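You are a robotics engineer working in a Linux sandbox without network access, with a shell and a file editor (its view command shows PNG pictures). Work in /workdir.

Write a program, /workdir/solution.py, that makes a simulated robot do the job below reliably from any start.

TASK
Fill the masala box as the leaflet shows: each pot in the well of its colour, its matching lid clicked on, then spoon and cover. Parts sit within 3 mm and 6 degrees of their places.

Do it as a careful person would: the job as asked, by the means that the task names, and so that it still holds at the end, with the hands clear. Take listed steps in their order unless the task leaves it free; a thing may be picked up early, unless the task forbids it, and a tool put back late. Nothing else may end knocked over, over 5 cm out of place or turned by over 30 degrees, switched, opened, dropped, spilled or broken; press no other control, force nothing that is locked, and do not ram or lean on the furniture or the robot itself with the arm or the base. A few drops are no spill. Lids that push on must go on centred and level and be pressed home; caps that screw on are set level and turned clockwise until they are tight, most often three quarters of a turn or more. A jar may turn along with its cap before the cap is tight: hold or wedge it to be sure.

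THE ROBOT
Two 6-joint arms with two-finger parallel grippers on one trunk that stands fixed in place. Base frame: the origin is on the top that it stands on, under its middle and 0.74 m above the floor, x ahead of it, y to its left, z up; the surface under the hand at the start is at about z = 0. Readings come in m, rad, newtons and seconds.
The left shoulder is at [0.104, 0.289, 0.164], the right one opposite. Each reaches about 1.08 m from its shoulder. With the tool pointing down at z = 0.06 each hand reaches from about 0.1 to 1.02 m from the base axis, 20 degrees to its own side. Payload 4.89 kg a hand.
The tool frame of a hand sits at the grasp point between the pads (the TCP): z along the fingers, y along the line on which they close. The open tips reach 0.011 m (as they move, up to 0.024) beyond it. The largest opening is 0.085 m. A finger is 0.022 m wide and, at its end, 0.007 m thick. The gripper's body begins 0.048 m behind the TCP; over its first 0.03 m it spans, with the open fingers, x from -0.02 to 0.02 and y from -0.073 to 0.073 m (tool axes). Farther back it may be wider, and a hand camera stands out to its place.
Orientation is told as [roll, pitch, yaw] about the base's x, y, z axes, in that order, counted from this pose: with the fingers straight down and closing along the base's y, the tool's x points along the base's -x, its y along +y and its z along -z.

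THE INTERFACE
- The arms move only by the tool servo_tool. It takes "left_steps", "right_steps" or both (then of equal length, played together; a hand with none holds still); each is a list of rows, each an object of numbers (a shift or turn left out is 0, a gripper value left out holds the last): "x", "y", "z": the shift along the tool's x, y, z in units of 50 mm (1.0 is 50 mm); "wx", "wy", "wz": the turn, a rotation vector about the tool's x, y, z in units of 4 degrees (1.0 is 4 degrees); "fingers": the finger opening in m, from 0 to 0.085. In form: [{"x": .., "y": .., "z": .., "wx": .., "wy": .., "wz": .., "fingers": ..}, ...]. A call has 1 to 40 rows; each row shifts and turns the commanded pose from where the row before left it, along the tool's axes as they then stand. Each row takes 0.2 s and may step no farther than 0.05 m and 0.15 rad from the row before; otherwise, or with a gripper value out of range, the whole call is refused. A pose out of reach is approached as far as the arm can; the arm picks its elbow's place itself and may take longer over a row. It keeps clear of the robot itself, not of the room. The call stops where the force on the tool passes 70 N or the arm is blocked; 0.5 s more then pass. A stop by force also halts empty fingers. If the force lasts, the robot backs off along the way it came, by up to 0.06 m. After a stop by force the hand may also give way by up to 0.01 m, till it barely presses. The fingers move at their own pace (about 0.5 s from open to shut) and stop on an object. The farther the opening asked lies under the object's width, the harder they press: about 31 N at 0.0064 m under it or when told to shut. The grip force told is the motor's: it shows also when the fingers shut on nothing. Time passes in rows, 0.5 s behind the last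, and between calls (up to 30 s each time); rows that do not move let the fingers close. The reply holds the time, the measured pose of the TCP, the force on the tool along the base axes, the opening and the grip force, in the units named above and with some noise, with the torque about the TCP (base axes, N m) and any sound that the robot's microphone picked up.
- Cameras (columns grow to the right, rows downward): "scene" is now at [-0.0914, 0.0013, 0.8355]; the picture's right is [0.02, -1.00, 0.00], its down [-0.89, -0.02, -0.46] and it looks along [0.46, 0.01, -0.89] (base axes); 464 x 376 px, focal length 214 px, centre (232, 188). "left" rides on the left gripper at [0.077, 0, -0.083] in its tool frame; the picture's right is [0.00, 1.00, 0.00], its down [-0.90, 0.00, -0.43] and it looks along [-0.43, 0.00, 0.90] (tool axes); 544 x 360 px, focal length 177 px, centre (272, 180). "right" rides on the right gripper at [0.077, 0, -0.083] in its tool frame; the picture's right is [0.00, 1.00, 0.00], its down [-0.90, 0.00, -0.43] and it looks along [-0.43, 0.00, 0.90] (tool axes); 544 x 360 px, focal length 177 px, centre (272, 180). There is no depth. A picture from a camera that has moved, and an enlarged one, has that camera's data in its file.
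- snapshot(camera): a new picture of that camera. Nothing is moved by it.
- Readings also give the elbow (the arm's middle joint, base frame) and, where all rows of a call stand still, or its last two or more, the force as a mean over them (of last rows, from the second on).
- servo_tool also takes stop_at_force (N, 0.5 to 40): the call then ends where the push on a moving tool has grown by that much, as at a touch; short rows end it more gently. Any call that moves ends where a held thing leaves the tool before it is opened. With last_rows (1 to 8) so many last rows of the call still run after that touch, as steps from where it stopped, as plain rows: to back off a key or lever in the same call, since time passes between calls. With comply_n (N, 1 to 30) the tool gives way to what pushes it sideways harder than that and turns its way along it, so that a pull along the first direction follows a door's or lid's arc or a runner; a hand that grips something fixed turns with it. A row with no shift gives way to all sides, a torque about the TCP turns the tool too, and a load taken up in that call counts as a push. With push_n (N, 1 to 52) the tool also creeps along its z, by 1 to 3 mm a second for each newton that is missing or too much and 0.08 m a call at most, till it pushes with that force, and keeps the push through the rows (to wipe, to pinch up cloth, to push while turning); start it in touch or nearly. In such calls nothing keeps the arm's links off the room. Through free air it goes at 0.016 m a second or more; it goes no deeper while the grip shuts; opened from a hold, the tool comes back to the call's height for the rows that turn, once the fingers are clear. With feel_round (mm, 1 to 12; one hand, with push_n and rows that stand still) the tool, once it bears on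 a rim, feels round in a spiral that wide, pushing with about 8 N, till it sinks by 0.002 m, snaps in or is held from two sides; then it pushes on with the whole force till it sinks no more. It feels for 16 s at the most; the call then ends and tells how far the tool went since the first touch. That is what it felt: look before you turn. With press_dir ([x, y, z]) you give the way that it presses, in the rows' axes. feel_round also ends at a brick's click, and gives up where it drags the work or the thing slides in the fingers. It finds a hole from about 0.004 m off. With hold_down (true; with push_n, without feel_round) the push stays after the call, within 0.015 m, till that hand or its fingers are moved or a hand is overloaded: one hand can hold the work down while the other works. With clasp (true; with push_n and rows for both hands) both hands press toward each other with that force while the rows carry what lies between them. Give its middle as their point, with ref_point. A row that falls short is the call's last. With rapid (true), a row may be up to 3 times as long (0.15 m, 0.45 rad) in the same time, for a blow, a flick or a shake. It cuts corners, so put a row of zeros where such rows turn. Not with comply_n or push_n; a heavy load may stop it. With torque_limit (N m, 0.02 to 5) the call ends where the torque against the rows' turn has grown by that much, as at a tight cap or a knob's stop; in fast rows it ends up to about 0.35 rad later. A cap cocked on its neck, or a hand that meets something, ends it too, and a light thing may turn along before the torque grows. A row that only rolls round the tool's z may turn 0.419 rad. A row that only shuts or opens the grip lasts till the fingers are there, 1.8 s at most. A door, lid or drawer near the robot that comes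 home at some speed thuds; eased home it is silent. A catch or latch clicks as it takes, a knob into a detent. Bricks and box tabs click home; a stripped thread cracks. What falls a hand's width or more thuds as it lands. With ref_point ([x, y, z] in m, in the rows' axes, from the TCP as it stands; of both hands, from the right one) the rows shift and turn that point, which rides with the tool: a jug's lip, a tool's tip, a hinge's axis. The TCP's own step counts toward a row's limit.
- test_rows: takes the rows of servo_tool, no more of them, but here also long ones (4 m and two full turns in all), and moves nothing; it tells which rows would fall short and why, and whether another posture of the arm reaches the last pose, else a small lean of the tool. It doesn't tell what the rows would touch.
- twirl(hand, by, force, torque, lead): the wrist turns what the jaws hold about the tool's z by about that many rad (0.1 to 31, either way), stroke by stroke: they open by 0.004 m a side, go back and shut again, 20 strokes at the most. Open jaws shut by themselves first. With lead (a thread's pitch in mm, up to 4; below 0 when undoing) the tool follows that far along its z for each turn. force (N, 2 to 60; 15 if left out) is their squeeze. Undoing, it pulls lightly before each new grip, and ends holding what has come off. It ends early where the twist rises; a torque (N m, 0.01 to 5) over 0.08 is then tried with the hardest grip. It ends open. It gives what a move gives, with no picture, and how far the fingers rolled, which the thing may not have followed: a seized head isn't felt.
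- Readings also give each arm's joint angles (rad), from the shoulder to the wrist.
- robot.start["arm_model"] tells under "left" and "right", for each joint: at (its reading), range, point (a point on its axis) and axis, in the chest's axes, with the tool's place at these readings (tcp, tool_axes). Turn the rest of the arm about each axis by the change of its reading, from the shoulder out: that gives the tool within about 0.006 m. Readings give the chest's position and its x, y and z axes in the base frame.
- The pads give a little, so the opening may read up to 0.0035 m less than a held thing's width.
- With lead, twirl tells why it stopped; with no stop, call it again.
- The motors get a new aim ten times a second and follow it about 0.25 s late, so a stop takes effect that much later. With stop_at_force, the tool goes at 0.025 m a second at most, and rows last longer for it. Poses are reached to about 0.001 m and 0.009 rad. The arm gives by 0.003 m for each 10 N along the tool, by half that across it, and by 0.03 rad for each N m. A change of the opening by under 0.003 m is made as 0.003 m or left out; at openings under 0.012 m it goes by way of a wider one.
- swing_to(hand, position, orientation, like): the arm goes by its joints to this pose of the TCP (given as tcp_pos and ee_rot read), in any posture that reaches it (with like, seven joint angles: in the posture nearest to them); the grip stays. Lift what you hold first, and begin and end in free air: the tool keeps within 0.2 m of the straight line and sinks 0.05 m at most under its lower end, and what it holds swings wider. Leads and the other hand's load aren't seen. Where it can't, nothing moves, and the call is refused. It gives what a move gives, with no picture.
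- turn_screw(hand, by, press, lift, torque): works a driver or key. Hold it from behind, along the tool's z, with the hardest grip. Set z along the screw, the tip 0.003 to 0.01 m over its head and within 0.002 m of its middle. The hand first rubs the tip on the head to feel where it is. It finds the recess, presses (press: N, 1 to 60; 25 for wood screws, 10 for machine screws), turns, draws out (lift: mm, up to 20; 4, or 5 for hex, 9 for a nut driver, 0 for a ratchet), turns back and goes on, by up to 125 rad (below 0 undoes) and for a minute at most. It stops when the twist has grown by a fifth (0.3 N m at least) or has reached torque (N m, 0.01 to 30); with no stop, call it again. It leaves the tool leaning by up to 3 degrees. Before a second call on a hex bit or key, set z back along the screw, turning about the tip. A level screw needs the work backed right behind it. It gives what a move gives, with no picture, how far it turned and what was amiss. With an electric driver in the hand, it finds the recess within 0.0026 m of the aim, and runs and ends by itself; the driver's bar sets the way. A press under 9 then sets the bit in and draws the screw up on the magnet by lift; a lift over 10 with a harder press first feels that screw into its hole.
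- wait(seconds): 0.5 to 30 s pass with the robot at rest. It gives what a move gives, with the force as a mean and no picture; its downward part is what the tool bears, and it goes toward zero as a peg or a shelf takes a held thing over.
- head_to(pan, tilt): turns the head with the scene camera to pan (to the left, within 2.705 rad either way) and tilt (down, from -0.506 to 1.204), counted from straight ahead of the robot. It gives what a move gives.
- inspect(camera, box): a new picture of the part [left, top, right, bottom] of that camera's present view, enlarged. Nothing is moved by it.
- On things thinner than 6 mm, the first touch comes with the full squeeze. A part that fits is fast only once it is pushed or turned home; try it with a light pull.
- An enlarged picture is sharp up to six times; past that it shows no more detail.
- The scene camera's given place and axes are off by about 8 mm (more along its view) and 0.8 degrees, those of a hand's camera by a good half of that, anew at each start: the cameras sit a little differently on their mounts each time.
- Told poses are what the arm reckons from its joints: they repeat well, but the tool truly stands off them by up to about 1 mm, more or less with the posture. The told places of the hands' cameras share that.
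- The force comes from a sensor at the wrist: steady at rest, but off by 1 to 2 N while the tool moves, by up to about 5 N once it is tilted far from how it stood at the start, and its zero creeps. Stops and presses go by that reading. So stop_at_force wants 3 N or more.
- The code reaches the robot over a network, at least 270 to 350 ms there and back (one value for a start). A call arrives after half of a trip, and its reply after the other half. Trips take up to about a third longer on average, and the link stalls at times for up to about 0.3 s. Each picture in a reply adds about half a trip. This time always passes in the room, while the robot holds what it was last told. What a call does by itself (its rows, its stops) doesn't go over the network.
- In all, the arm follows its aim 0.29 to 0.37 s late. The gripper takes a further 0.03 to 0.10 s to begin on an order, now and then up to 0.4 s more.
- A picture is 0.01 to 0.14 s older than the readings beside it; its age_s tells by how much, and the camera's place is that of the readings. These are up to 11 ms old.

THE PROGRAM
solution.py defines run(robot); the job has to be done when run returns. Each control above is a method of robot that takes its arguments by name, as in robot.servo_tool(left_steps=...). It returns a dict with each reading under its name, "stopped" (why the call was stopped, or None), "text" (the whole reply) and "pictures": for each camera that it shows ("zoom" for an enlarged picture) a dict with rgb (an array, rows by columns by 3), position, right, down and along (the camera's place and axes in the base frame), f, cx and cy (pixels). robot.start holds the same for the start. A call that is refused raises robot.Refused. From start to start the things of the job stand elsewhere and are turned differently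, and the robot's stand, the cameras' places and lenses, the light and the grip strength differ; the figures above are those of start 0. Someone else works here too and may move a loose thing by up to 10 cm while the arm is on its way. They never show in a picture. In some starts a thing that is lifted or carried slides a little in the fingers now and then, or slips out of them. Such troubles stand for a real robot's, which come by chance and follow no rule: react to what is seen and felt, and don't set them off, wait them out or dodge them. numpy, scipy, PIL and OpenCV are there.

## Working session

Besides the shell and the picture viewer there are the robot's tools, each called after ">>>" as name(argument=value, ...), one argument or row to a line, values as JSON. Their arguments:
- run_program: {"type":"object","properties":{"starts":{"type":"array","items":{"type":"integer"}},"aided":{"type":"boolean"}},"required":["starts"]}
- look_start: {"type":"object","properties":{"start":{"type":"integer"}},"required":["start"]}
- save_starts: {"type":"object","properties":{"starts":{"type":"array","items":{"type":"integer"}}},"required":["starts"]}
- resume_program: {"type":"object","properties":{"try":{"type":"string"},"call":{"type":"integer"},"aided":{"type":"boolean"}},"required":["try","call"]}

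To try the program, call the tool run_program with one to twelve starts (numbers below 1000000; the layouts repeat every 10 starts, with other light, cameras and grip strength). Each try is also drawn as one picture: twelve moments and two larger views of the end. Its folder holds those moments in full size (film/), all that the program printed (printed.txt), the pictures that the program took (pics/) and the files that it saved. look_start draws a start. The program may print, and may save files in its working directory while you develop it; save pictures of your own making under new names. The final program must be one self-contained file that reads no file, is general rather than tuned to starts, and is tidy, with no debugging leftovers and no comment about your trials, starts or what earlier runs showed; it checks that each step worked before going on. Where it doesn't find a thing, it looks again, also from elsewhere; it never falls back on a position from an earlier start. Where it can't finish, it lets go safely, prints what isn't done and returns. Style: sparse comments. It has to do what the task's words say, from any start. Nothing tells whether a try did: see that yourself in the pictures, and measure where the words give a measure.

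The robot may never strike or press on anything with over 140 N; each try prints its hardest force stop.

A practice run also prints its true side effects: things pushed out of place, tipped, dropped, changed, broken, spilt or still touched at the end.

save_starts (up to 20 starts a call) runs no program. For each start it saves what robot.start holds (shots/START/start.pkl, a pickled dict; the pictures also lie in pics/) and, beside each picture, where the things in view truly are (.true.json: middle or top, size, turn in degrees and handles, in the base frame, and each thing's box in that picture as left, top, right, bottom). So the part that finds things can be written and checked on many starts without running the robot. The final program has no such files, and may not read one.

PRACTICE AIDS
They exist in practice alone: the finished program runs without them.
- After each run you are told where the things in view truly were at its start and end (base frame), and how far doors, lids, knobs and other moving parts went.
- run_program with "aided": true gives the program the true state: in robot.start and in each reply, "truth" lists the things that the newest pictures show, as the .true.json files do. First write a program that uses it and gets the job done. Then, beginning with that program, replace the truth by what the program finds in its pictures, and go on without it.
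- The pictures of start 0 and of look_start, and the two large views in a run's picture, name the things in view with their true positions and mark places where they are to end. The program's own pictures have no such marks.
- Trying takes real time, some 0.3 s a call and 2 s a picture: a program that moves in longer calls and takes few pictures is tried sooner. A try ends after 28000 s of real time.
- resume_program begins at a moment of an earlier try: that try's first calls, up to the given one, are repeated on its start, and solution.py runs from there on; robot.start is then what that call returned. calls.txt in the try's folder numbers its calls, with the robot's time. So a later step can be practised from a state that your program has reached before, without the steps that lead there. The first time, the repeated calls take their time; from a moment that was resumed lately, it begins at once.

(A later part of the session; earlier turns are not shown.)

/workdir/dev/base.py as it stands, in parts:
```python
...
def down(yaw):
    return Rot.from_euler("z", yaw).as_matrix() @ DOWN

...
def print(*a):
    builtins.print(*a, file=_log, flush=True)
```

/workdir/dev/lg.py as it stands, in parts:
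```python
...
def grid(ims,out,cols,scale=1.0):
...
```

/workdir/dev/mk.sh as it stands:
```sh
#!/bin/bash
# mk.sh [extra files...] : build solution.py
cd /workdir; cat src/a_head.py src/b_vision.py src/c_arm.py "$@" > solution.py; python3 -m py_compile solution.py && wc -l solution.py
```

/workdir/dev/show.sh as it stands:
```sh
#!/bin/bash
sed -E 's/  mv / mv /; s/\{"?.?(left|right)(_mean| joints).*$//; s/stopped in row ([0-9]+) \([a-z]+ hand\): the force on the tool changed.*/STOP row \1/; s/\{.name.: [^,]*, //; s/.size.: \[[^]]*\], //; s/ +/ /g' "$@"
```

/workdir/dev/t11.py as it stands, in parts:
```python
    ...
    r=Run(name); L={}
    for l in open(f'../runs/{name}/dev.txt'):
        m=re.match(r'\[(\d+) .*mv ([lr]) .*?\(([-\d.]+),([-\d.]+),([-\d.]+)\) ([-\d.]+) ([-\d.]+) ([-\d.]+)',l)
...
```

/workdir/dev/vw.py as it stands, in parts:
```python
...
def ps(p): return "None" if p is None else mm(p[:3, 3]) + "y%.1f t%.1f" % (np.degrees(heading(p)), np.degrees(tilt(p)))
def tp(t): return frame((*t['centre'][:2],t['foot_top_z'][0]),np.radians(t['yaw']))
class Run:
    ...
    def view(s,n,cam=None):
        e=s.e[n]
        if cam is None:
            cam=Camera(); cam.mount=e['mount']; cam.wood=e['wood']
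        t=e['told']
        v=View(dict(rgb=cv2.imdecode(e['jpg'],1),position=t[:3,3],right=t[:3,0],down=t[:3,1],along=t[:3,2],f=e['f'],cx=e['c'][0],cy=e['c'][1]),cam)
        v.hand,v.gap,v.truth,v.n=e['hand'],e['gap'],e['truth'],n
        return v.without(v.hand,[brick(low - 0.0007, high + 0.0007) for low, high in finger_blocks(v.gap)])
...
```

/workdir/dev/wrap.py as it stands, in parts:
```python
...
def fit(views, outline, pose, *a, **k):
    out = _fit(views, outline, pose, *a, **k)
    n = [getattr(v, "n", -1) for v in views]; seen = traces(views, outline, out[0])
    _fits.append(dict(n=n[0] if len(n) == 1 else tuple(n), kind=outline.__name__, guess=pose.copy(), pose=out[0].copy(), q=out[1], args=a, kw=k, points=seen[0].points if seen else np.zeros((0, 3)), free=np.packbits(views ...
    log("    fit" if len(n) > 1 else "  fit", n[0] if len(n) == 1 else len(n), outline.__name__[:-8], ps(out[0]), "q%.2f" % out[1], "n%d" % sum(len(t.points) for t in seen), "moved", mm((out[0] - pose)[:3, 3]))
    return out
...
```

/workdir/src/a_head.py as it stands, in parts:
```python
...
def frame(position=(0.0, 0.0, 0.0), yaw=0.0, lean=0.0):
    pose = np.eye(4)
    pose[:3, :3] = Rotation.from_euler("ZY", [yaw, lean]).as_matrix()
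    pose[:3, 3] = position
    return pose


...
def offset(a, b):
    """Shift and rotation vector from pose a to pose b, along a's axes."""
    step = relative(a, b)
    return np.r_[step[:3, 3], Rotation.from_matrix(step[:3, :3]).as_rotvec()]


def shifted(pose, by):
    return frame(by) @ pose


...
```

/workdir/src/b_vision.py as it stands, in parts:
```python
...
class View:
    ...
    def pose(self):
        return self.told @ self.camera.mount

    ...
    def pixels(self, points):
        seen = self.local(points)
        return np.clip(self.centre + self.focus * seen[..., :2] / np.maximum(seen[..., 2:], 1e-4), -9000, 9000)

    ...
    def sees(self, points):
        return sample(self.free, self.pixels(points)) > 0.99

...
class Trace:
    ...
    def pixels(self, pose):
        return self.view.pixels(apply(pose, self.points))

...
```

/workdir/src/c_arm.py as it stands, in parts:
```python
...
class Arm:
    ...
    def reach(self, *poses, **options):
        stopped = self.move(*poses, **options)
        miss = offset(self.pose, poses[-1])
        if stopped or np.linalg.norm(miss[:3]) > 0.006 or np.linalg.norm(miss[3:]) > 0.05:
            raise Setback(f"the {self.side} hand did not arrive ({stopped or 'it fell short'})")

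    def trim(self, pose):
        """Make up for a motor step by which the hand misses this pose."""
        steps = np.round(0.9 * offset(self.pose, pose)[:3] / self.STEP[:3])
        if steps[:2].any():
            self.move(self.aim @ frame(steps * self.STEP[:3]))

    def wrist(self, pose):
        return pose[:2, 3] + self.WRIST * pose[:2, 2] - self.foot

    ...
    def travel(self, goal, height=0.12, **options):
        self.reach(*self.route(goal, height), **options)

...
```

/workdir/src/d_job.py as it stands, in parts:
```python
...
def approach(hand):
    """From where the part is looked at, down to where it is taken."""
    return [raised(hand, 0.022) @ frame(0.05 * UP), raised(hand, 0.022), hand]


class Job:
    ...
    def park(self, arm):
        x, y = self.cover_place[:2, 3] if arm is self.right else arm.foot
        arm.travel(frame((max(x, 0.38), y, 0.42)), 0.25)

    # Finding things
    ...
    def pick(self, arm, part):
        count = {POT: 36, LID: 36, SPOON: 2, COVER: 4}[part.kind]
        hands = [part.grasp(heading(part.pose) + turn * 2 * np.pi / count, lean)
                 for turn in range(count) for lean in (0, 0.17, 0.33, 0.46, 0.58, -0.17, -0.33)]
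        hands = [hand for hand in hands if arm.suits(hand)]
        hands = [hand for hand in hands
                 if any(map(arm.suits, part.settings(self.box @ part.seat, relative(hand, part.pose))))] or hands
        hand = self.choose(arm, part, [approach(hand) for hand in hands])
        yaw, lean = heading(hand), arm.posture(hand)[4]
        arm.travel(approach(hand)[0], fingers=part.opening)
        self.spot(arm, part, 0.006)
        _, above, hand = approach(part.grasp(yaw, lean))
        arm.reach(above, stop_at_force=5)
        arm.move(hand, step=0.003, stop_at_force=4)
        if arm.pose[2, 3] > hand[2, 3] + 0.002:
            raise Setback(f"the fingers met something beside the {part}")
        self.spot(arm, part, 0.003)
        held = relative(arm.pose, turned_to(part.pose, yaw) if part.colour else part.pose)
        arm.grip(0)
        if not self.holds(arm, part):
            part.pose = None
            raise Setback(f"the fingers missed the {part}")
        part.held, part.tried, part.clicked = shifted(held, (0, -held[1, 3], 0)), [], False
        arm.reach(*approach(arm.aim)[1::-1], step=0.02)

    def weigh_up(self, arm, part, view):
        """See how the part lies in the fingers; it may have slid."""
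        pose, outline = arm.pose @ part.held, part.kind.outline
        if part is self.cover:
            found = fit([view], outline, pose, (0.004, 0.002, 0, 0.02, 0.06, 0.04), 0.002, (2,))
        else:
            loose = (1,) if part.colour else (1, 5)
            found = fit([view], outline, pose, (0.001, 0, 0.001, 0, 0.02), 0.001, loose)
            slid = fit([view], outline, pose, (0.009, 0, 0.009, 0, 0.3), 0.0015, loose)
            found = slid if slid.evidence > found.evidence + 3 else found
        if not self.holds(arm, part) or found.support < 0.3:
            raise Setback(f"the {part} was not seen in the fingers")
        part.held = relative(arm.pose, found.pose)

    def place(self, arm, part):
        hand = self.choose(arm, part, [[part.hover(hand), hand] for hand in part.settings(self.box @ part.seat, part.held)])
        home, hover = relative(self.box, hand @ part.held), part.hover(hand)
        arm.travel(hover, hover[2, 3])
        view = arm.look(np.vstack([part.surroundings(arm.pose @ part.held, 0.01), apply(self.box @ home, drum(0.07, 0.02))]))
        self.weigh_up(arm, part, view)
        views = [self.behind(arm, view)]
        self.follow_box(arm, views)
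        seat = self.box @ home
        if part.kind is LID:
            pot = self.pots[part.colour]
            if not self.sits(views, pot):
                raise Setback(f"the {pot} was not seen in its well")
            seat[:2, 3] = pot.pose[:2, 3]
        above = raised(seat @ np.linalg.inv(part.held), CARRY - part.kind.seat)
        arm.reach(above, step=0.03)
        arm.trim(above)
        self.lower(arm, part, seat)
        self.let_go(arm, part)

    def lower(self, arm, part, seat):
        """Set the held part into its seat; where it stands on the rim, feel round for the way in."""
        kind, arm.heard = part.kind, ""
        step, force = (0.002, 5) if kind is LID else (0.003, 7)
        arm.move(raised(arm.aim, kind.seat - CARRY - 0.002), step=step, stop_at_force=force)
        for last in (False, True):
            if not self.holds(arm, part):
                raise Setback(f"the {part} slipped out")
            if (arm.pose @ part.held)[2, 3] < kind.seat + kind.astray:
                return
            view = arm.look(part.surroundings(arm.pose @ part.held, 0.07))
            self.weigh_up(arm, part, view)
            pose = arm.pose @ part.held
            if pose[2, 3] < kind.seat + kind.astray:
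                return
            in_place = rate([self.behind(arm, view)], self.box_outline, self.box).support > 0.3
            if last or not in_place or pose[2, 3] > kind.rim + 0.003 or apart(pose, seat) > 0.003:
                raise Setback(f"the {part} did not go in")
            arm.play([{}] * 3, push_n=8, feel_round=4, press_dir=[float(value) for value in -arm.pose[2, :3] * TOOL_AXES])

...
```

```bash
cd /workdir; mkdir -p old/src3; cp src/*.py old/src3/; python3 - <<'E'
import re
def sub(f,a,b):
    s=open(f).read(); assert s.count(a)==1,(f,a,s.count(a)); open(f,'w').write(s.replace(a,b))
J='src/d_job.py'; A='src/c_arm.py'
sub(J,'''        x, y = self.cover_place[:2, 3] if arm is self.right else arm.foot
        arm.travel(frame((max(x, 0.38), y, 0.42)), 0.25)
''','''        """Lift an idle hand away. The right shoulder is turned back, since the left hand reaches across."""
        turn, z = (0.35, 0.63) if arm is self.right else (0, 0.45)
        arm.travel(frame((*arm.foot, z), turn) @ frame((0.4, -arm.sign * arm.SIDE_STEP, 0)), 0.36)
''')
sub(J,'''            found = fit([view], outline, pose, (0.004, 0.002, 0, 0.02, 0.06, 0.04), 0.002, (2,))
        else:
            loose = (1,) if part.colour else (1, 5)
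            found = fit([view], outline, pose, (0.001, 0, 0.001, 0, 0.02), 0.001, loose)
            slid = fit([view], outline, pose, (0.009, 0, 0.009, 0, 0.3), 0.0015, loose)
            found = slid if slid.evidence > found.evidence + 3 else found
''','''            found = fit([view], outline, pose, (0.003, 0.003, 0.006, 0.02, 0.2, 0.04), 0.003)
        else:
            loose = (1,) if part.colour else (1, 5)
            found = fit([view], outline, pose, (0.001, 0, 0.001), 0.001, loose)
            for pitch in (0, 0.3):
                slid = fit([view], outline, pose, (0.009, 0, 0.009, 0, pitch), 0.0015, loose)
                found = slid if slid.evidence > found.evidence + 4 else found
''')
sub(J,'''        arm.reach(*approach(arm.aim)[1::-1], step=0.02)

    def weigh_up''','''        away, above, _ = approach(arm.aim)
        arm.reach(above, arm.beyond_shoulder(away, part.kind.radius), step=0.02)

    def weigh_up''')
sub(J,"arm.trim(above)","arm.trim(above, part.held)")
sub(J,"for last in (False, True):","for width in (2, 4, None):")
sub(J,"if last or not in_place","if not width or not in_place")
sub(J,"feel_round=4,","feel_round=width,")
sub(A,'''    def trim(self, pose):
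        """Make up for a motor step by which the hand misses this pose."""
        steps = np.round(0.9 * offset(self.pose, pose)[:3] / self.STEP[:3])
''','''    def trim(self, pose, held):
        """Make up for a motor step by which the held part misses its place."""
        steps = np.round(((pose - self.pose) @ held)[:3, 3] @ self.pose[:3, :3] / self.STEP[:3])
''')
sub(A,'''    def wrist(self, pose):''','''    def beyond_shoulder(self, pose, radius):
        """The pose shifted outward till a load of this radius is clear of the arm's own shoulder."""
        out = pose[:2, 3] - self.foot
        return shifted(pose, (*out * max(0, (self.SIDE_STEP + radius) / np.linalg.norm(out) - 1), 0))

    def wrist(self, pose):''')
E
dev/mk.sh src/d_job.py dev/wrap.py
```

```text
1290 solution.py
```

>>> run_program(
  starts=[1,5,7,8,9,22,26,33],
  aided=true,
)

```text
start 1: the program ran to its end; ended at 774 s after 363 calls; force stops 0; side effects: none; picture: runs/017_start1/film.png
truly, at the start (base frame, m): masala box base middle [0.208, -0.109, 0.022], turned 96.0 degrees; turmeric pot middle [0.409, 0.279, 0.027], turned -90.0 degrees; chilli pot middle [0.338, 0.357, 0.027], turned -90.0 degrees; fenugreek pot middle [0.409, 0.123, 0.027], turned -90.0 degrees; cumin pot middle [0.338, 0.201, 0.027], turned -90.0 degrees; mustard pot middle [0.425, 0.366, 0.027], turned -42.0 degrees; salt pot middle [0.338, 0.279, 0.027], turned -90.0 degrees; rock salt pot middle [0.409, 0.201, 0.027], turned -90.0 degrees; wooden spice spoon middle [0.251, 0.352, 0.011], turned -1.0 degrees; masala box cover middle [0.34, -0.457, 0.042], turned 96.0 degrees; yellow spice lid middle [0.197, 0.201, 0.01], turned 90.0 degrees; red spice lid middle [0.268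, 0.123, 0.01], turned 90.0 degrees; green spice lid middle [0.338, 0.123, 0.01], turned 90.0 degrees; brown spice lid middle [0.074, 0.272, 0.006], turned -175.0 degrees; black spice lid middle [0.268, 0.201, 0.01], turned 90.0 degrees; white spice lid middle [0.197, 0.123, 0.01], turned 90.0 degrees
truly, at the end (base frame, m): masala box base middle [0.208, -0.109, 0.022], turned 96.0 degrees; turmeric pot middle [0.146, -0.183, 0.043], turned -99.0 degrees; chilli pot middle [0.138, -0.117, 0.043], turned -114.0 degrees; fenugreek pot middle [0.131, -0.051, 0.043], turned -119.0 degrees; cumin pot middle [0.212, -0.175, 0.043], turned -92.0 degrees; mustard pot middle [0.203, -0.11, 0.043], turned -73.0 degrees; salt pot middle [0.199, -0.045, 0.043], turned -122.0 degrees; rock salt pot middle [0.277, -0.17, 0.043], turned -99.0 degrees; wooden spice spoon middle [0.271, -0.069, 0.045], turned 96.0 degrees; masala box cover middle [0.208, -0.109, 0.062], turned 96.0 degrees; yellow spice lid middle [0.146, -0.183, 0.063], turned 46.0 degrees; red spice lid middle [0.138, -0.117, 0.063], turned 16.0 degrees; green spice lid middle [0.131, -0.051, 0.063], turned 106.0 degrees; brown spice lid middle [0.212, -0.175, 0.063], turned -51.0 degrees; black spice lid middle [0.203, -0.11, 0.063], turned 51.0 degrees; white spice lid middle [0.199, -0.045, 0.063], turned -21.0 degrees
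The box is filled and covered.

start 5: the program ran to its end; ended at 766 s after 379 calls; force stops 0; side effects: none; picture: runs/017_start5/film.png
truly, at the start (base frame, m): masala box base middle [0.253, -0.039, 0.022], turned -82.0 degrees; turmeric pot middle [0.409, 0.329, 0.027], turned -90.0 degrees; chilli pot middle [0.338, 0.394, 0.027], turned -177.0 degrees; fenugreek pot middle [0.426, 0.181, 0.027], turned 81.0 degrees; cumin pot middle [0.338, 0.251, 0.027], turned -90.0 degrees; mustard pot middle [0.409, 0.407, 0.027], turned -90.0 degrees; salt pot middle [0.338, 0.329, 0.027], turned -90.0 degrees; rock salt pot middle [0.409, 0.251, 0.027], turned -90.0 degrees; wooden spice spoon middle [0.232, 0.407, 0.011], turned 0.0 degrees; masala box cover middle [0.317, -0.338, 0.042], turned -91.0 degrees; yellow spice lid middle [0.197, 0.251, 0.01], turned 90.0 degrees; red spice lid middle [0.268, 0.173, 0.01], turned 90.0 degrees; green spice lid middle [0.338, 0.173, 0.01], turned 90.0 degrees; black spice lid middle [0.268, 0.251, 0.01], turned 90.0 degrees; white spice lid middle [0.197, 0.173, 0.01], turned 90.0 degrees; pink spice lid middle [0.256, 0.343, 0.01], turned -173.0 degrees
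truly, at the end (base frame, m): masala box base middle [0.253, -0.039, 0.022], turned -82.0 degrees; turmeric pot middle [0.314, 0.035, 0.043], turned -97.0 degrees; chilli pot middle [0.322, -0.03, 0.043], turned 106.0 degrees; fenugreek pot middle [0.331, -0.094, 0.043], turned 52.0 degrees; cumin pot middle [0.249, 0.026, 0.043], turned -97.0 degrees; mustard pot middle [0.258, -0.04, 0.043], turned -119.0 degrees; salt pot middle [0.267, -0.104, 0.043], turned -127.0 degrees; rock salt pot middle [0.184, 0.018, 0.043], turned -98.0 degrees; wooden spice spoon middle [0.193, -0.082, 0.045], turned -82.0 degrees; masala box cover middle [0.252, -0.039, 0.062], turned -82.0 degrees; yellow spice lid middle [0.314, 0.035, 0.063], turned 58.0 degrees; red spice lid middle [0.322, -0.03, 0.063], turned 2.0 degrees; green spice lid middle [0.331, -0.094, 0.064], turned 104.0 degrees; brown spice lid middle [0.249, 0.026, 0.063], turned 143.0 degrees; black spice lid middle [0.258, -0.04, 0.063], turned 52.0 degrees; white spice lid middle [0.267, -0.104, 0.063], turned 104.0 degrees
The box is filled and covered.

start 7: the program ran to its end; ended at 690 s after 374 calls; force stops 0; side effects: none; picture: runs/017_start7/film.png
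truly, at the start (base frame, m): masala box base middle [0.323, -0.065, 0.022], turned -90.0 degrees; turmeric pot middle [0.459, 0.279, 0.027], turned -90.0 degrees; chilli pot middle [0.388, 0.357, 0.027], turned -90.0 degrees; fenugreek pot middle [0.459, 0.123, 0.027], turned -90.0 degrees; cumin pot middle [0.388, 0.201, 0.027], turned -90.0 degrees; mustard pot middle [0.459, 0.357, 0.027], turned -90.0 degrees; salt pot middle [0.388, 0.279, 0.027], turned -90.0 degrees; rock salt pot middle [0.459, 0.201, 0.027], turned -90.0 degrees; wooden spice spoon middle [0.282, 0.357, 0.011], turned 0.0 degrees; masala box cover middle [0.338, -0.389, 0.042], turned 46.0 degrees; yellow spice lid middle [0.247, 0.201, 0.01], turned 90.0 degrees; red spice lid middle [0.318, 0.123, 0.01], turned 90.0 degrees; green spice lid middle [0.388, 0.123, 0.01], turned 90.0 degrees; black spice lid middle [0.318, 0.201, 0.01], turned 90.0 degrees; white spice lid middle [0.247, 0.123, 0.01], turned 90.0 degrees; pink spice lid middle [0.318, 0.279, 0.01], turned 90.0 degrees
truly, at the end (base frame, m): masala box base middle [0.323, -0.065, 0.022], turned -90.0 degrees; turmeric pot middle [0.394, 0.001, 0.043], turned -90.0 degrees; chilli pot middle [0.394, -0.066, 0.043], turned -135.0 degrees; fenugreek pot middle [0.394, -0.131, 0.043], turned -135.0 degrees; cumin pot middle [0.328, 0.001, 0.043], turned -90.0 degrees; mustard pot middle [0.327, -0.066, 0.043], turned -135.0 degrees; salt pot middle [0.328, -0.132, 0.043], turned -129.0 degrees; rock salt pot middle [0.262, 0.001, 0.043], turned -90.0 degrees; wooden spice spoon middle [0.257, -0.098, 0.045], turned -90.0 degrees; masala box cover middle [0.338, -0.389, 0.042], turned 46.0 degrees; yellow spice lid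 middle [0.394, 0.001, 0.063], turned 60.0 degrees; red spice lid middle [0.394, -0.066, 0.063], turned 66.0 degrees; green spice lid middle [0.394, -0.131, 0.063], turned 101.0 degrees; brown spice lid middle [0.328, 0.001, 0.064], turned 166.0 degrees; black spice lid middle [0.327, -0.066, 0.064], turned 125.0 degrees; white spice lid middle [0.328, -0.132, 0.063], turned 5.0 degrees
Stopped: the left hand did not arrive (it fell short). Not done: cover.

start 8: the program ran to its end; ended at 742 s after 387 calls; force stops 0; side effects: none; picture: runs/017_start8/film.png
truly, at the start (base frame, m): masala box base middle [0.286, -0.031, 0.022], turned 98.0 degrees; turmeric pot middle [0.459, 0.329, 0.027], turned -90.0 degrees; chilli pot middle [0.388, 0.419, 0.027], turned 114.0 degrees; fenugreek pot middle [0.459, 0.173, 0.027], turned -90.0 degrees; cumin pot middle [0.388, 0.251, 0.027], turned -90.0 degrees; mustard pot middle [0.459, 0.407, 0.027], turned -90.0 degrees; salt pot middle [0.388, 0.329, 0.027], turned -90.0 degrees; rock salt pot middle [0.459, 0.251, 0.027], turned -90.0 degrees; wooden spice spoon middle [0.282, 0.407, 0.011], turned 0.0 degrees; masala box cover middle [0.38, -0.386, 0.042], turned -93.0 degrees; yellow spice lid middle [0.247, 0.251, 0.01], turned 90.0 degrees; red spice lid middle [0.318, 0.173, 0.01], turned 90.0 degrees; green spice lid middle [0.388, 0.173, 0.01], turned 90.0 degrees; brown spice lid middle [0.138, 0.275, 0.006], turned -146.0 degrees; black spice lid middle [0.318, 0.251, 0.01], turned 90.0 degrees; white spice lid middle [0.247, 0.173, 0.01], turned 90.0 degrees
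truly, at the end (base frame, m): masala box base middle [0.286, -0.032, 0.022], turned 98.0 degrees; turmeric pot middle [0.227, -0.108, 0.043], turned -90.0 degrees; chilli pot middle [0.217, -0.043, 0.043], turned 78.0 degrees; fenugreek pot middle [0.209, 0.024, 0.043], turned -127.0 degrees; cumin pot middle [0.293, -0.097, 0.043], turned -97.0 degrees; mustard pot middle [0.283, -0.033, 0.043], turned -127.0 degrees; salt pot middle [0.274, 0.032, 0.043], turned -127.0 degrees; rock salt pot middle [0.358, -0.087, 0.043], turned -97.0 degrees; wooden spice spoon middle [0.347, 0.013, 0.045], turned 98.0 degrees; masala box cover middle [0.288, -0.032, 0.062], turned -82.0 degrees; yellow spice lid middle [0.227, -0.108, 0.063], turned 41.0 degrees; red spice lid middle [0.217, -0.043, 0.063], turned 78.0 degrees; green spice lid middle [0.209, 0.024, 0.063], turned -12.0 degrees; brown spice lid middle [0.293, -0.097, 0.063], turned -107.0 degrees; black spice lid middle [0.283, -0.033, 0.063], turned 143.0 degrees; white spice lid middle [0.274, 0.032, 0.063], turned 13.0 degrees
The box is filled and covered.

start 9: the program ran to its end; ended at 728 s after 361 calls; force stops 0; side effects: none; picture: runs/017_start9/film.png
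truly, at the start (base frame, m): masala box base middle [0.316, 0.072, 0.022], turned -87.0 degrees; turmeric pot middle [0.459, 0.429, 0.027], turned -90.0 degrees; chilli pot middle [0.388, 0.507, 0.027], turned -90.0 degrees; fenugreek pot middle [0.459, 0.273, 0.027], turned -90.0 degrees; cumin pot middle [0.388, 0.351, 0.027], turned -90.0 degrees; mustard pot middle [0.462, 0.517, 0.027], turned 107.0 degrees; salt pot middle [0.388, 0.429, 0.027], turned -90.0 degrees; rock salt pot middle [0.459, 0.351, 0.027], turned -90.0 degrees; wooden spice spoon middle [0.282, 0.507, 0.011], turned 0.0 degrees; masala box cover middle [0.256, -0.23, 0.042], turned -175.0 degrees; yellow spice lid middle [0.247, 0.351, 0.01], turned 90.0 degrees; red spice lid middle [0.318, 0.273, 0.01], turned 90.0 degrees; green spice lid middle [0.388, 0.273, 0.01], turned 90.0 degrees; brown spice lid middle [0.247, 0.429, 0.01], turned 90.0 degrees; black spice lid middle [0.318, 0.351, 0.01], turned 90.0 degrees; white spice lid middle [0.247, 0.273, 0.01], turned 90.0 degrees
truly, at the end (base frame, m): masala box base middle [0.316, 0.072, 0.022], turned -87.0 degrees; turmeric pot middle [0.383, 0.141, 0.043], turned -74.0 degrees; chilli pot middle [0.387, 0.075, 0.043], turned -136.0 degrees; fenugreek pot middle [0.39, 0.009, 0.043], turned -132.0 degrees; cumin pot middle [0.317, 0.137, 0.043], turned -86.0 degrees; mustard pot middle [0.321, 0.072, 0.043], turned 65.0 degrees; salt pot middle [0.325, 0.006, 0.043], turned -124.0 degrees; rock salt pot middle [0.251, 0.134, 0.043], turned -87.0 degrees; wooden spice spoon middle [0.252, 0.033, 0.045], turned -87.0 degrees; masala box cover middle [0.316, 0.072, 0.062], turned -176.0 degrees; yellow spice lid middle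 [0.383, 0.141, 0.063], turned 122.0 degrees; red spice lid middle [0.387, 0.075, 0.063], turned 88.0 degrees; green spice lid middle [0.39, 0.009, 0.063], turned -2.0 degrees; brown spice lid middle [0.317, 0.137, 0.063], turned 33.0 degrees; black spice lid middle [0.321, 0.072, 0.063], turned 123.0 degrees; white spice lid middle [0.325, 0.006, 0.063], turned 88.0 degrees
The box is filled and covered.

start 22: the program ran to its end; ended at 696 s after 357 calls; force stops 0; side effects: none; picture: runs/017_start22/film.png
truly, at the start (base frame, m): masala box base middle [0.27, -0.085, 0.022], turned -70.0 degrees; turmeric pot middle [0.409, 0.279, 0.027], turned -90.0 degrees; chilli pot middle [0.338, 0.357, 0.027], turned -90.0 degrees; fenugreek pot middle [0.409, 0.123, 0.027], turned -90.0 degrees; cumin pot middle [0.338, 0.201, 0.027], turned -90.0 degrees; mustard pot middle [0.424, 0.356, 0.027], turned 8.0 degrees; salt pot middle [0.338, 0.279, 0.027], turned -90.0 degrees; rock salt pot middle [0.42, 0.189, 0.027], turned 17.0 degrees; wooden spice spoon middle [0.232, 0.357, 0.011], turned 0.0 degrees; masala box cover middle [0.305, -0.428, 0.042], turned 99.0 degrees; yellow spice lid middle [0.197, 0.201, 0.01], turned 90.0 degrees; red spice lid middle [0.268, 0.123, 0.01], turned 90.0 degrees; green spice lid middle [0.338, 0.123, 0.01], turned 90.0 degrees; brown spice lid middle [0.047, 0.261, 0.006], turned -85.0 degrees; black spice lid middle [0.268, 0.201, 0.01], turned 90.0 degrees; white spice lid middle [0.197, 0.123, 0.01], turned 90.0 degrees
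truly, at the end (base frame, m): masala box base middle [0.27, -0.085, 0.022], turned -70.0 degrees; turmeric pot middle [0.313, 0.0, 0.043], turned -99.0 degrees; chilli pot middle [0.337, -0.061, 0.043], turned -115.0 degrees; fenugreek pot middle [0.359, -0.124, 0.043], turned -145.0 degrees; cumin pot middle [0.252, -0.023, 0.043], turned -99.0 degrees; mustard pot middle [0.274, -0.085, 0.043], turned -8.0 degrees; salt pot middle [0.298, -0.146, 0.043], turned -106.0 degrees; rock salt pot middle [0.19, -0.045, 0.043], turned 8.0 degrees; wooden spice spoon middle [0.221, -0.141, 0.045], turned -70.0 degrees; masala box cover middle [0.272, -0.086, 0.062], turned 110.0 degrees; yellow spice lid middle [0.313, 0.0, 0.064], turned 150.0 degrees; red spice lid middle [0.337, -0.061, 0.064], turned 0.0 degrees; green spice lid middle [0.359, -0.124, 0.063], turned 71.0 degrees; brown spice lid middle [0.252, -0.023, 0.063], turned -50.0 degrees; black spice lid middle [0.274, -0.085, 0.063], turned 65.0 degrees; white spice lid middle [0.298, -0.146, 0.063], turned 25.0 degrees
The box is filled and covered.

start 26: the program ran to its end; ended at 717 s after 359 calls; force stops 0; side effects: none; picture: runs/017_start26/film.png
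truly, at the start (base frame, m): masala box base middle [0.204, -0.022, 0.022], turned 86.0 degrees; turmeric pot middle [0.459, 0.329, 0.027], turned -90.0 degrees; chilli pot middle [0.388, 0.407, 0.027], turned -90.0 degrees; fenugreek pot middle [0.459, 0.173, 0.027], turned -90.0 degrees; cumin pot middle [0.388, 0.251, 0.027], turned -90.0 degrees; mustard pot middle [0.477, 0.4, 0.027], turned -123.0 degrees; salt pot middle [0.388, 0.329, 0.027], turned -90.0 degrees; rock salt pot middle [0.459, 0.251, 0.027], turned -90.0 degrees; wooden spice spoon middle [0.299, 0.413, 0.011], turned 167.0 degrees; masala box cover middle [0.338, -0.384, 0.042], turned 0.0 degrees; yellow spice lid middle [0.247, 0.251, 0.01], turned 90.0 degrees; red spice lid middle [0.318, 0.173, 0.01], turned 90.0 degrees; green spice lid middle [0.388, 0.173, 0.01], turned 90.0 degrees; black spice lid middle [0.318, 0.251, 0.01], turned 90.0 degrees; white spice lid middle [0.247, 0.173, 0.01], turned 90.0 degrees; pink spice lid middle [0.318, 0.329, 0.01], turned 90.0 degrees
truly, at the end (base frame, m): masala box base middle [0.204, -0.022, 0.022], turned 86.0 degrees; turmeric pot middle [0.13, -0.084, 0.043], turned -94.0 degrees; chilli pot middle [0.133, -0.018, 0.043], turned -139.0 degrees; cumin pot middle [0.195, -0.088, 0.043], turned -94.0 degrees; mustard pot middle [0.2, -0.022, 0.043], turned -164.0 degrees; salt pot middle [0.205, 0.043, 0.043], turned -133.0 degrees; rock salt pot middle [0.262, -0.093, 0.043], turned -94.0 degrees; wooden spice spoon middle [0.272, 0.008, 0.045], turned 86.0 degrees; masala box cover middle [0.205, -0.023, 0.062], turned -4.0 degrees; yellow spice lid middle [0.13, -0.084, 0.063], turned 156.0 degrees; red spice lid middle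 [0.133, -0.018, 0.063], turned 66.0 degrees; green spice lid middle [0.139, 0.048, 0.063], turned 125.0 degrees; brown spice lid middle [0.195, -0.088, 0.063], turned 9.0 degrees; black spice lid middle [0.2, -0.022, 0.063], turned 41.0 degrees; white spice lid middle [0.205, 0.043, 0.063], turned 64.0 degrees; pink spice lid middle [0.262, -0.093, 0.063], turned 86.0 degrees
The box is filled and covered.

start 33: the program ran to its end; ended at 308 s after 165 calls; force stops 0; side effects: none; picture: runs/017_start33/film.png
truly, at the start (base frame, m): masala box base middle [0.291, 0.089, 0.022], turned -86.0 degrees; turmeric pot middle [0.45, 0.435, 0.027], turned -89.0 degrees; chilli pot middle [0.378, 0.512, 0.027], turned -89.0 degrees; fenugreek pot middle [0.454, 0.279, 0.027], turned -89.0 degrees; cumin pot middle [0.382, 0.356, 0.027], turned -89.0 degrees; mustard pot middle [0.449, 0.513, 0.027], turned -89.0 degrees; salt pot middle [0.38, 0.434, 0.027], turned -89.0 degrees; rock salt pot middle [0.452, 0.357, 0.027], turned -89.0 degrees; wooden spice spoon middle [0.272, 0.509, 0.011], turned 1.0 degrees; masala box cover middle [0.276, -0.201, 0.042], turned -78.0 degrees; yellow spice lid middle [0.24, 0.353, 0.01], turned 91.0 degrees; red spice lid middle [0.313, 0.276, 0.01], turned 91.0 degrees; green spice lid middle [0.383, 0.278, 0.01], turned 91.0 degrees; brown spice lid middle [0.165, 0.514, 0.006], turned -151.0 degrees; black spice lid middle [0.311, 0.354, 0.01], turned 91.0 degrees; white spice lid middle [0.242, 0.275, 0.01], turned 91.0 degrees
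truly, at the end (base frame, m): masala box base middle [0.291, 0.089, 0.022], turned -86.0 degrees; turmeric pot middle [0.357, 0.159, 0.043], turned -85.0 degrees; chilli pot middle [0.361, 0.093, 0.043], turned -130.0 degrees; fenugreek pot middle [0.49, 0.02, 0.023], turned -116.0 degrees; cumin pot middle [0.382, 0.356, 0.027], turned -89.0 degrees; mustard pot middle [0.449, 0.513, 0.027], turned -89.0 degrees; salt pot middle [0.38, 0.434, 0.027], turned -89.0 degrees; rock salt pot middle [0.452, 0.357, 0.027], turned -89.0 degrees; wooden spice spoon middle [0.272, 0.509, 0.011], turned 1.0 degrees; masala box cover middle [0.276, -0.201, 0.042], turned -78.0 degrees; yellow spice lid middle [0.24, 0.353, 0.01], turned 91.0 degrees; red spice lid middle [0.313, 0.276, 0.01], turned 91.0 degrees; green spice lid middle [0.383, 0.278, 0.01], turned 91.0 degrees; brown spice lid middle [0.165, 0.514, 0.006], turned -151.0 degrees; black spice lid middle [0.311, 0.354, 0.01], turned 91.0 degrees; white spice lid middle [0.242, 0.275, 0.01], turned 91.0 degrees
Stopped: dev limit. Not done: green pot, brown pot, black pot, white pot, pink pot, yellow lid, red lid, green lid, brown lid, black lid, white lid, pink lid, spoon, cover.
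```

```bash
cd /workdir; tail -12 runs/017_start7/dev.txt | dev/show.sh | cut -c1-220; echo; grep -n -E "SETBACK|SLID" runs/017_start*/dev.txt | sed -E 's/runs\/017_start//; s/\/dev.txt//' | cut -c1-200; echo; awk -F'[][ ]' '$2>=80 && $2<=112' runs/017_start33/dev.txt | grep -v "    fit" | dev/show.sh | cut -c1-260
```

```text
[371 685s] fit 2 sunk (328.9,1.8,58.0)y-90.0 t0.0 q0.59 n211 moved (1.0,0.5,0.0)
[371 685s] fit 2 sunk (327.2,-1.5,20.0)y-90.0 t0.0 q0.36 n216 moved (-0.7,-2.9,0.0)
[371 685s] fit 2 sunk (394.7,-130.7,58.0)y-90.0 t0.0 q0.51 n226 moved (0.7,-0.1,0.0)
[371 685s] fit 2 sunk (391.2,-128.2,20.0)y-90.0 t0.0 q0.33 n228 moved (-2.8,2.4,0.0)
[371 685s] fit 2 sunk (394.5,-65.7,58.0)y-90.0 t0.0 q0.60 n225 moved (0.5,-1.0,0.0)
[371 685s] fit 2 sunk (391.1,-66.8,20.0)y-90.0 t0.0 q0.31 n228 moved (-2.9,-2.1,0.0)
[371 685s] fit 2 sunk (394.8,1.3,58.0)y-90.0 t0.0 q0.69 n225 moved (0.9,-0.1,-0.0)
[371 685s] fit 2 sunk (391.8,4.3,20.0)y-90.0 t0.0 q0.36 n229 moved (-2.1,2.9,0.0)
[372 688s] mv l 17 (335.0,-81.1,335.0) 0.00 0.00 -0.89 F [0.0, 0.3, 1.0] gap 0.0853 0.0 {'left hand out of reach, approached as fa': 'row 4 (row 4: the arm would meet the other arm; short by 0.027 m and 0.0 rad)'}
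[372 688s] SETBACK the left hand did not arrive (it fell short)
[373 689s] mv l 1 (334.9,-82.0,334.8) 0.00 0.01 -0.90 F [-0.6, -0.3, 0.8] gap 0.0853 0.0 
[374 690s] mv r 1 (389.2,-157.0,629.9) -0.01 0.00 0.35 F [0.0, -0.7, 0.7] gap 0.0853 0.1 

1:387:[238 502s]  SLID brown lid (-1.0,0.0,3.4,-0.0,0.0,-0.0) true (244.0,-133.0,84.0) y-51 t3
22:584:[351 681s]  SLID cover (5.5,0.9,-1.8,-25.7,-2.5,-16.7) true (277.0,-83.0,81.0) y110 t0
26:348:[214 409s]  SLID green lid (1.3,0.0,-2.7,0.0,-0.0,-0.0) true (142.0,104.0,83.0) y126 t0
26:428:[261 499s]  SLID black lid (1.0,-0.0,-1.9,-0.0,-294.3,-0.0) true (199.0,-21.0,61.0) y41 t6
26:456:[280 549s]  SLID white lid (-1.4,0.1,2.1,-0.0,-0.0,0.0) true (253.0,68.0,83.0) y66 t1
33:143:[87 169s] SETBACK the left hand did not arrive (stopped in row 10 (left hand): the held thing left the tool; the commanded pose is now the measured one)
33:192:[106 194s] SETBACK the green pot was not found
33:241:[125 230s] SETBACK the green pot was not found
33:286:[144 264s] SETBACK the green pot was not found
33:332:[163 297s] SETBACK the green pot was not found
33:333:[163 297s] SETBACK dev limit
5:287:[175 340s] SETBACK the yellow lid does not sit in its place
5:493:[301 608s]  SLID white lid (-1.3,-0.2,1.8,-0.0,0.0,0.0) true (298.0,-60.0,82.0) y103 t1
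7:223:[135 253s] SETBACK the left hand did not arrive (stopped in row 5 (left hand): the held thing left the tool; the commanded pose is now the measured one)
7:417:[247 458s] SETBACK the green lid did not click
7:444:[265 491s]  SLID brown lid (-1.1,-0.0,3.1,0.0,-0.0,-0.0) true (380.0,1.0,86.0) y165 t1
7:467:[276 510s] SETBACK the brown lid did not click
7:479:[282 521s] SETBACK the brown lid did not click
7:638:[372 688s] SETBACK the left hand did not arrive (it fell short)
8:532:[326 626s] SETBACK the spoon is not where it was

[80 155s] fit 80 pot (452.8,278.4,4.0)y0.0 t0.0 q0.75 n128 moved (-0.7,0.5,1.2)
[81 159s] mv l 1 stop_at_force=5 (452.7,279.5,73.9) 0.00 0.00 -0.00 F [-0.3, -0.5, 0.2] gap 0.0576 0.1 
[82 161s] mv l 8 stop_at_force=4 (452.5,279.3,52.7) 0.00 0.00 -0.00 F [-0.4, 0.1, 0.9] gap 0.0576 0.0 
[83 161s] fit 83 pot (453.1,278.3,3.4)y0.0 t0.0 q0.76 n126 moved (0.3,-0.0,-0.6)
[84 164s] mv l 1 (452.5,279.3,52.9) 0.00 0.00 -0.00 F [0.0, -0.1, 0.9] gap 0.046 32.3 
[85 166s] mv l 5 (451.9,279.4,124.4) 0.00 0.00 -0.00 F [0.1, -0.2, -0.6] gap 0.046 32.8 
[86 166s] chose 0s (363.9,27.1,68.4)y-41.4 t0.1 room (8.8) r (497.1)
[87 169s] mv l 11 (410.6,26.1,132.2) 0.01 0.00 -0.65 F [-0.4, 0.3, 0.0] gap 0.0 26.2 STOP the held thing left the tool; the commanded pose is now the measured one 
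[87 169s] SETBACK the left hand did not arrive (stopped in row 10 (left hand): the held thing left the tool; the commanded pose is now the measured one)
[87 169s] == attend green pot
[87 169s] == survey 1
[87 169s] == audit
[88 173s] mv l 12 (308.3,97.2,179.8) -0.00 0.00 0.40 F [0.3, 0.0, -0.2] gap 0.0852 0.0 
[90 177s] mv l 14 (302.4,73.7,179.6) -0.00 -0.00 -0.90 F [0.1, 0.2, -0.1] gap 0.0852 0.0 
[93 180s] mv l 6 (167.5,206.4,190.7) 0.00 0.35 -1.10 F [-0.2, 0.2, 0.7] gap 0.0852 0.1 
[96 184s] mv l 9 (280.6,326.4,190.0) 0.00 0.35 -0.40 F [-0.6, 0.5, 1.2] gap 0.0852 0.0 
[99 188s] mv l 10 (276.4,523.2,190.5) 0.00 0.35 0.45 F [0.8, 0.0, 0.8] gap 0.0852 0.0 
[102 191s] mv l 6 (448.6,579.6,190.6) 0.00 0.10 0.39 F [0.2, 0.2, -0.1] gap 0.0852 0.0 
[105 194s] mv l 9 (474.5,353.5,191.0) 0.00 0.10 -0.16 F [0.2, 0.8, 0.5] gap 0.0852 0.0 
[106 194s] stock 8s tray (345.2,392.4,0.0)y1.4 t0.0 green pot None; brown pot (381.5,354.2,3.1); black pot (448.2,511.8,2.5); white pot (379.4,432.0,2.9); pink pot (452.2,355.9,2.9); yellow lid (240.0,351.3,4.0); red lid (312.4,274.8,4.7); green lid (383.1,276
[106 194s] SETBACK the green pot was not found
[106 194s] == attend green pot
[106 194s] == survey 2
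[106 194s] == audit
[107 207s] mv l 14 (308.3,97.1,180.2) 0.00 -0.01 0.40 F [0.3, -0.1, 0.7] gap 0.0852 0.1 
[109 211s] mv l 14 (302.5,73.5,180.1) 0.00 0.00 -0.90 F [-0.1, 0.0, 0.4] gap 0.0852 0.1 
[112 215s] mv l 9 (70.1,181.0,190.7) 0.00 0.35 -1.52 F [0.0, 0.2, 0.3] gap 0.0852 0.0 
```

View /workdir/runs/017_start33/film.png

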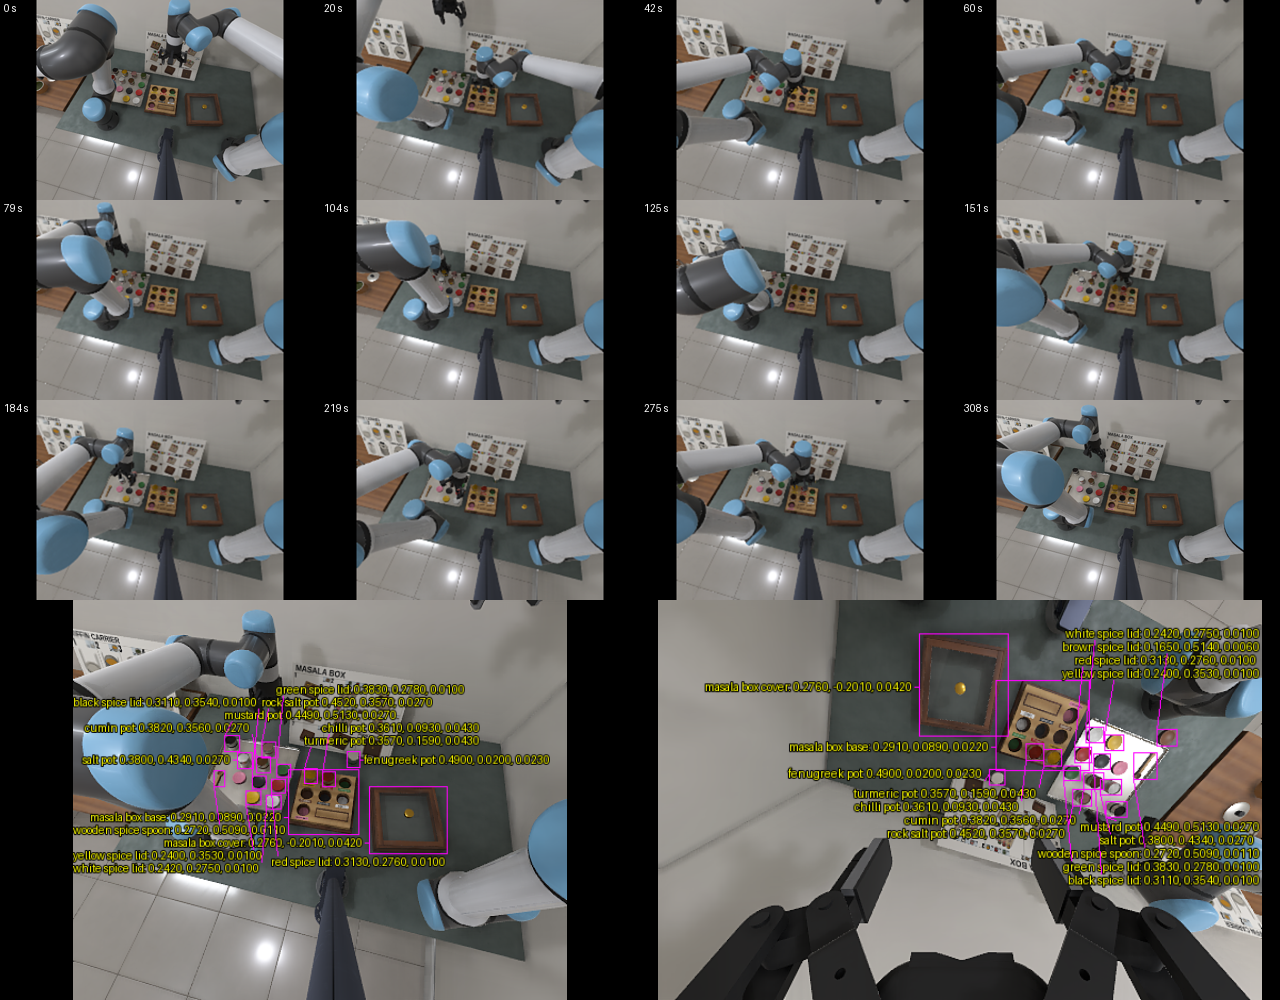

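```bash
cd /workdir/dev; python3 - <<'E'
from vw import *
r=Run('017_start33')
ns=[n for n in sorted(r.e) if 86<n<127]
for n in ns: 
    t=r.e[n]['truth'].get('fenugreek pot'); print(n,{k:t[k] for k in ('centre','yaw','tilt','foot_top_z','size')})
ims=[]
for n in ns:
    v=r.view(n); p=np.array([[0.49,0.02,0.023]])
    if v.sees(p)[0]:
        u=v.pixels(p)[0].astype(int); c=cv2.getRectSubPix(v.rgb,(120,120),tuple(map(float,u))); c=cv2.resize(c,None,fx=3,fy=3,interpolation=cv2.INTER_CUBIC); cv2.putText(c,str(n),(5,20),0,.7,(255,255,0),2); ims.append(c)
grid(ims[:8],'a.png',4)
E
ls ../runs/017_start33/film; sed -n 85,89p ../runs/017_start33/calls.txt | cut -c1-300
```

```text
89 {'centre': [0.49, 0.02, 0.023], 'yaw': -116.0, 'tilt': 180, 'foot_top_z': [0.0, 0.046], 'size': [0.046, 0.046, 0.046]}
91 {'centre': [0.49, 0.02, 0.023], 'yaw': -116.0, 'tilt': 180, 'foot_top_z': [0.0, 0.046], 'size': [0.046, 0.046, 0.046]}
94 {'centre': [0.49, 0.02, 0.023], 'yaw': -116.0, 'tilt': 180, 'foot_top_z': [0.0, 0.046], 'size': [0.046, 0.046, 0.046]}
97 {'centre': [0.49, 0.02, 0.023], 'yaw': -116.0, 'tilt': 180, 'foot_top_z': [0.0, 0.046], 'size': [0.046, 0.046, 0.046]}
100 {'centre': [0.49, 0.02, 0.023], 'yaw': -116.0, 'tilt': 180, 'foot_top_z': [0.0, 0.046], 'size': [0.046, 0.046, 0.046]}
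103 {'centre': [0.49, 0.02, 0.023], 'yaw': -116.0, 'tilt': 180, 'foot_top_z': [0.0, 0.046], 'size': [0.046, 0.046, 0.046]}
106 {'centre': [0.49, 0.02, 0.023], 'yaw': -116.0, 'tilt': 180, 'foot_top_z': [0.0, 0.046], 'size': [0.046, 0.046, 0.046]}
108 {'centre': [0.49, 0.02, 0.023], 'yaw': -116.0, 'tilt': 180, 'foot_top_z': [0.0, 0.046], 'size': [0.046, 0.046, 0.046]}
110 {'centre': [0.49, 0.02, 0.023], 'yaw': -116.0, 'tilt': 180, 'foot_top_z': [0.0, 0.046], 'size': [0.046, 0.046, 0.046]}
113 {'centre': [0.49, 0.02, 0.023], 'yaw': -116.0, 'tilt': 180, 'foot_top_z': [0.0, 0.046], 'size': [0.046, 0.046, 0.046]}
116 {'centre': [0.49, 0.02, 0.023], 'yaw': -116.0, 'tilt': 180, 'foot_top_z': [0.0, 0.046], 'size': [0.046, 0.046, 0.046]}
119 {'centre': [0.49, 0.02, 0.023], 'yaw': -116.0, 'tilt': 180, 'foot_top_z': [0.0, 0.046], 'size': [0.046, 0.046, 0.046]}
122 {'centre': [0.49, 0.02, 0.023], 'yaw': -116.0, 'tilt': 180, 'foot_top_z': [0.0, 0.046], 'size': [0.046, 0.046, 0.046]}
125 {'centre': [0.49, 0.02, 0.023], 'yaw': -116.0, 'tilt': 180, 'foot_top_z': [0.0, 0.046], 'size': [0.046, 0.046, 0.046]}
00_0s.png
01_20s.png
02_42s.png
03_60s.png
04_79s.png
05_104s.png
06_125s.png
07_151s.png
08_184s.png
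09_219s.png
10_275s.png
11_308s.png
85 165.7 s servo_tool
86 166.1 s test_rows
87 168.8 s servo_tool
88 172.7 s servo_tool
89 173.1 s inspect
```

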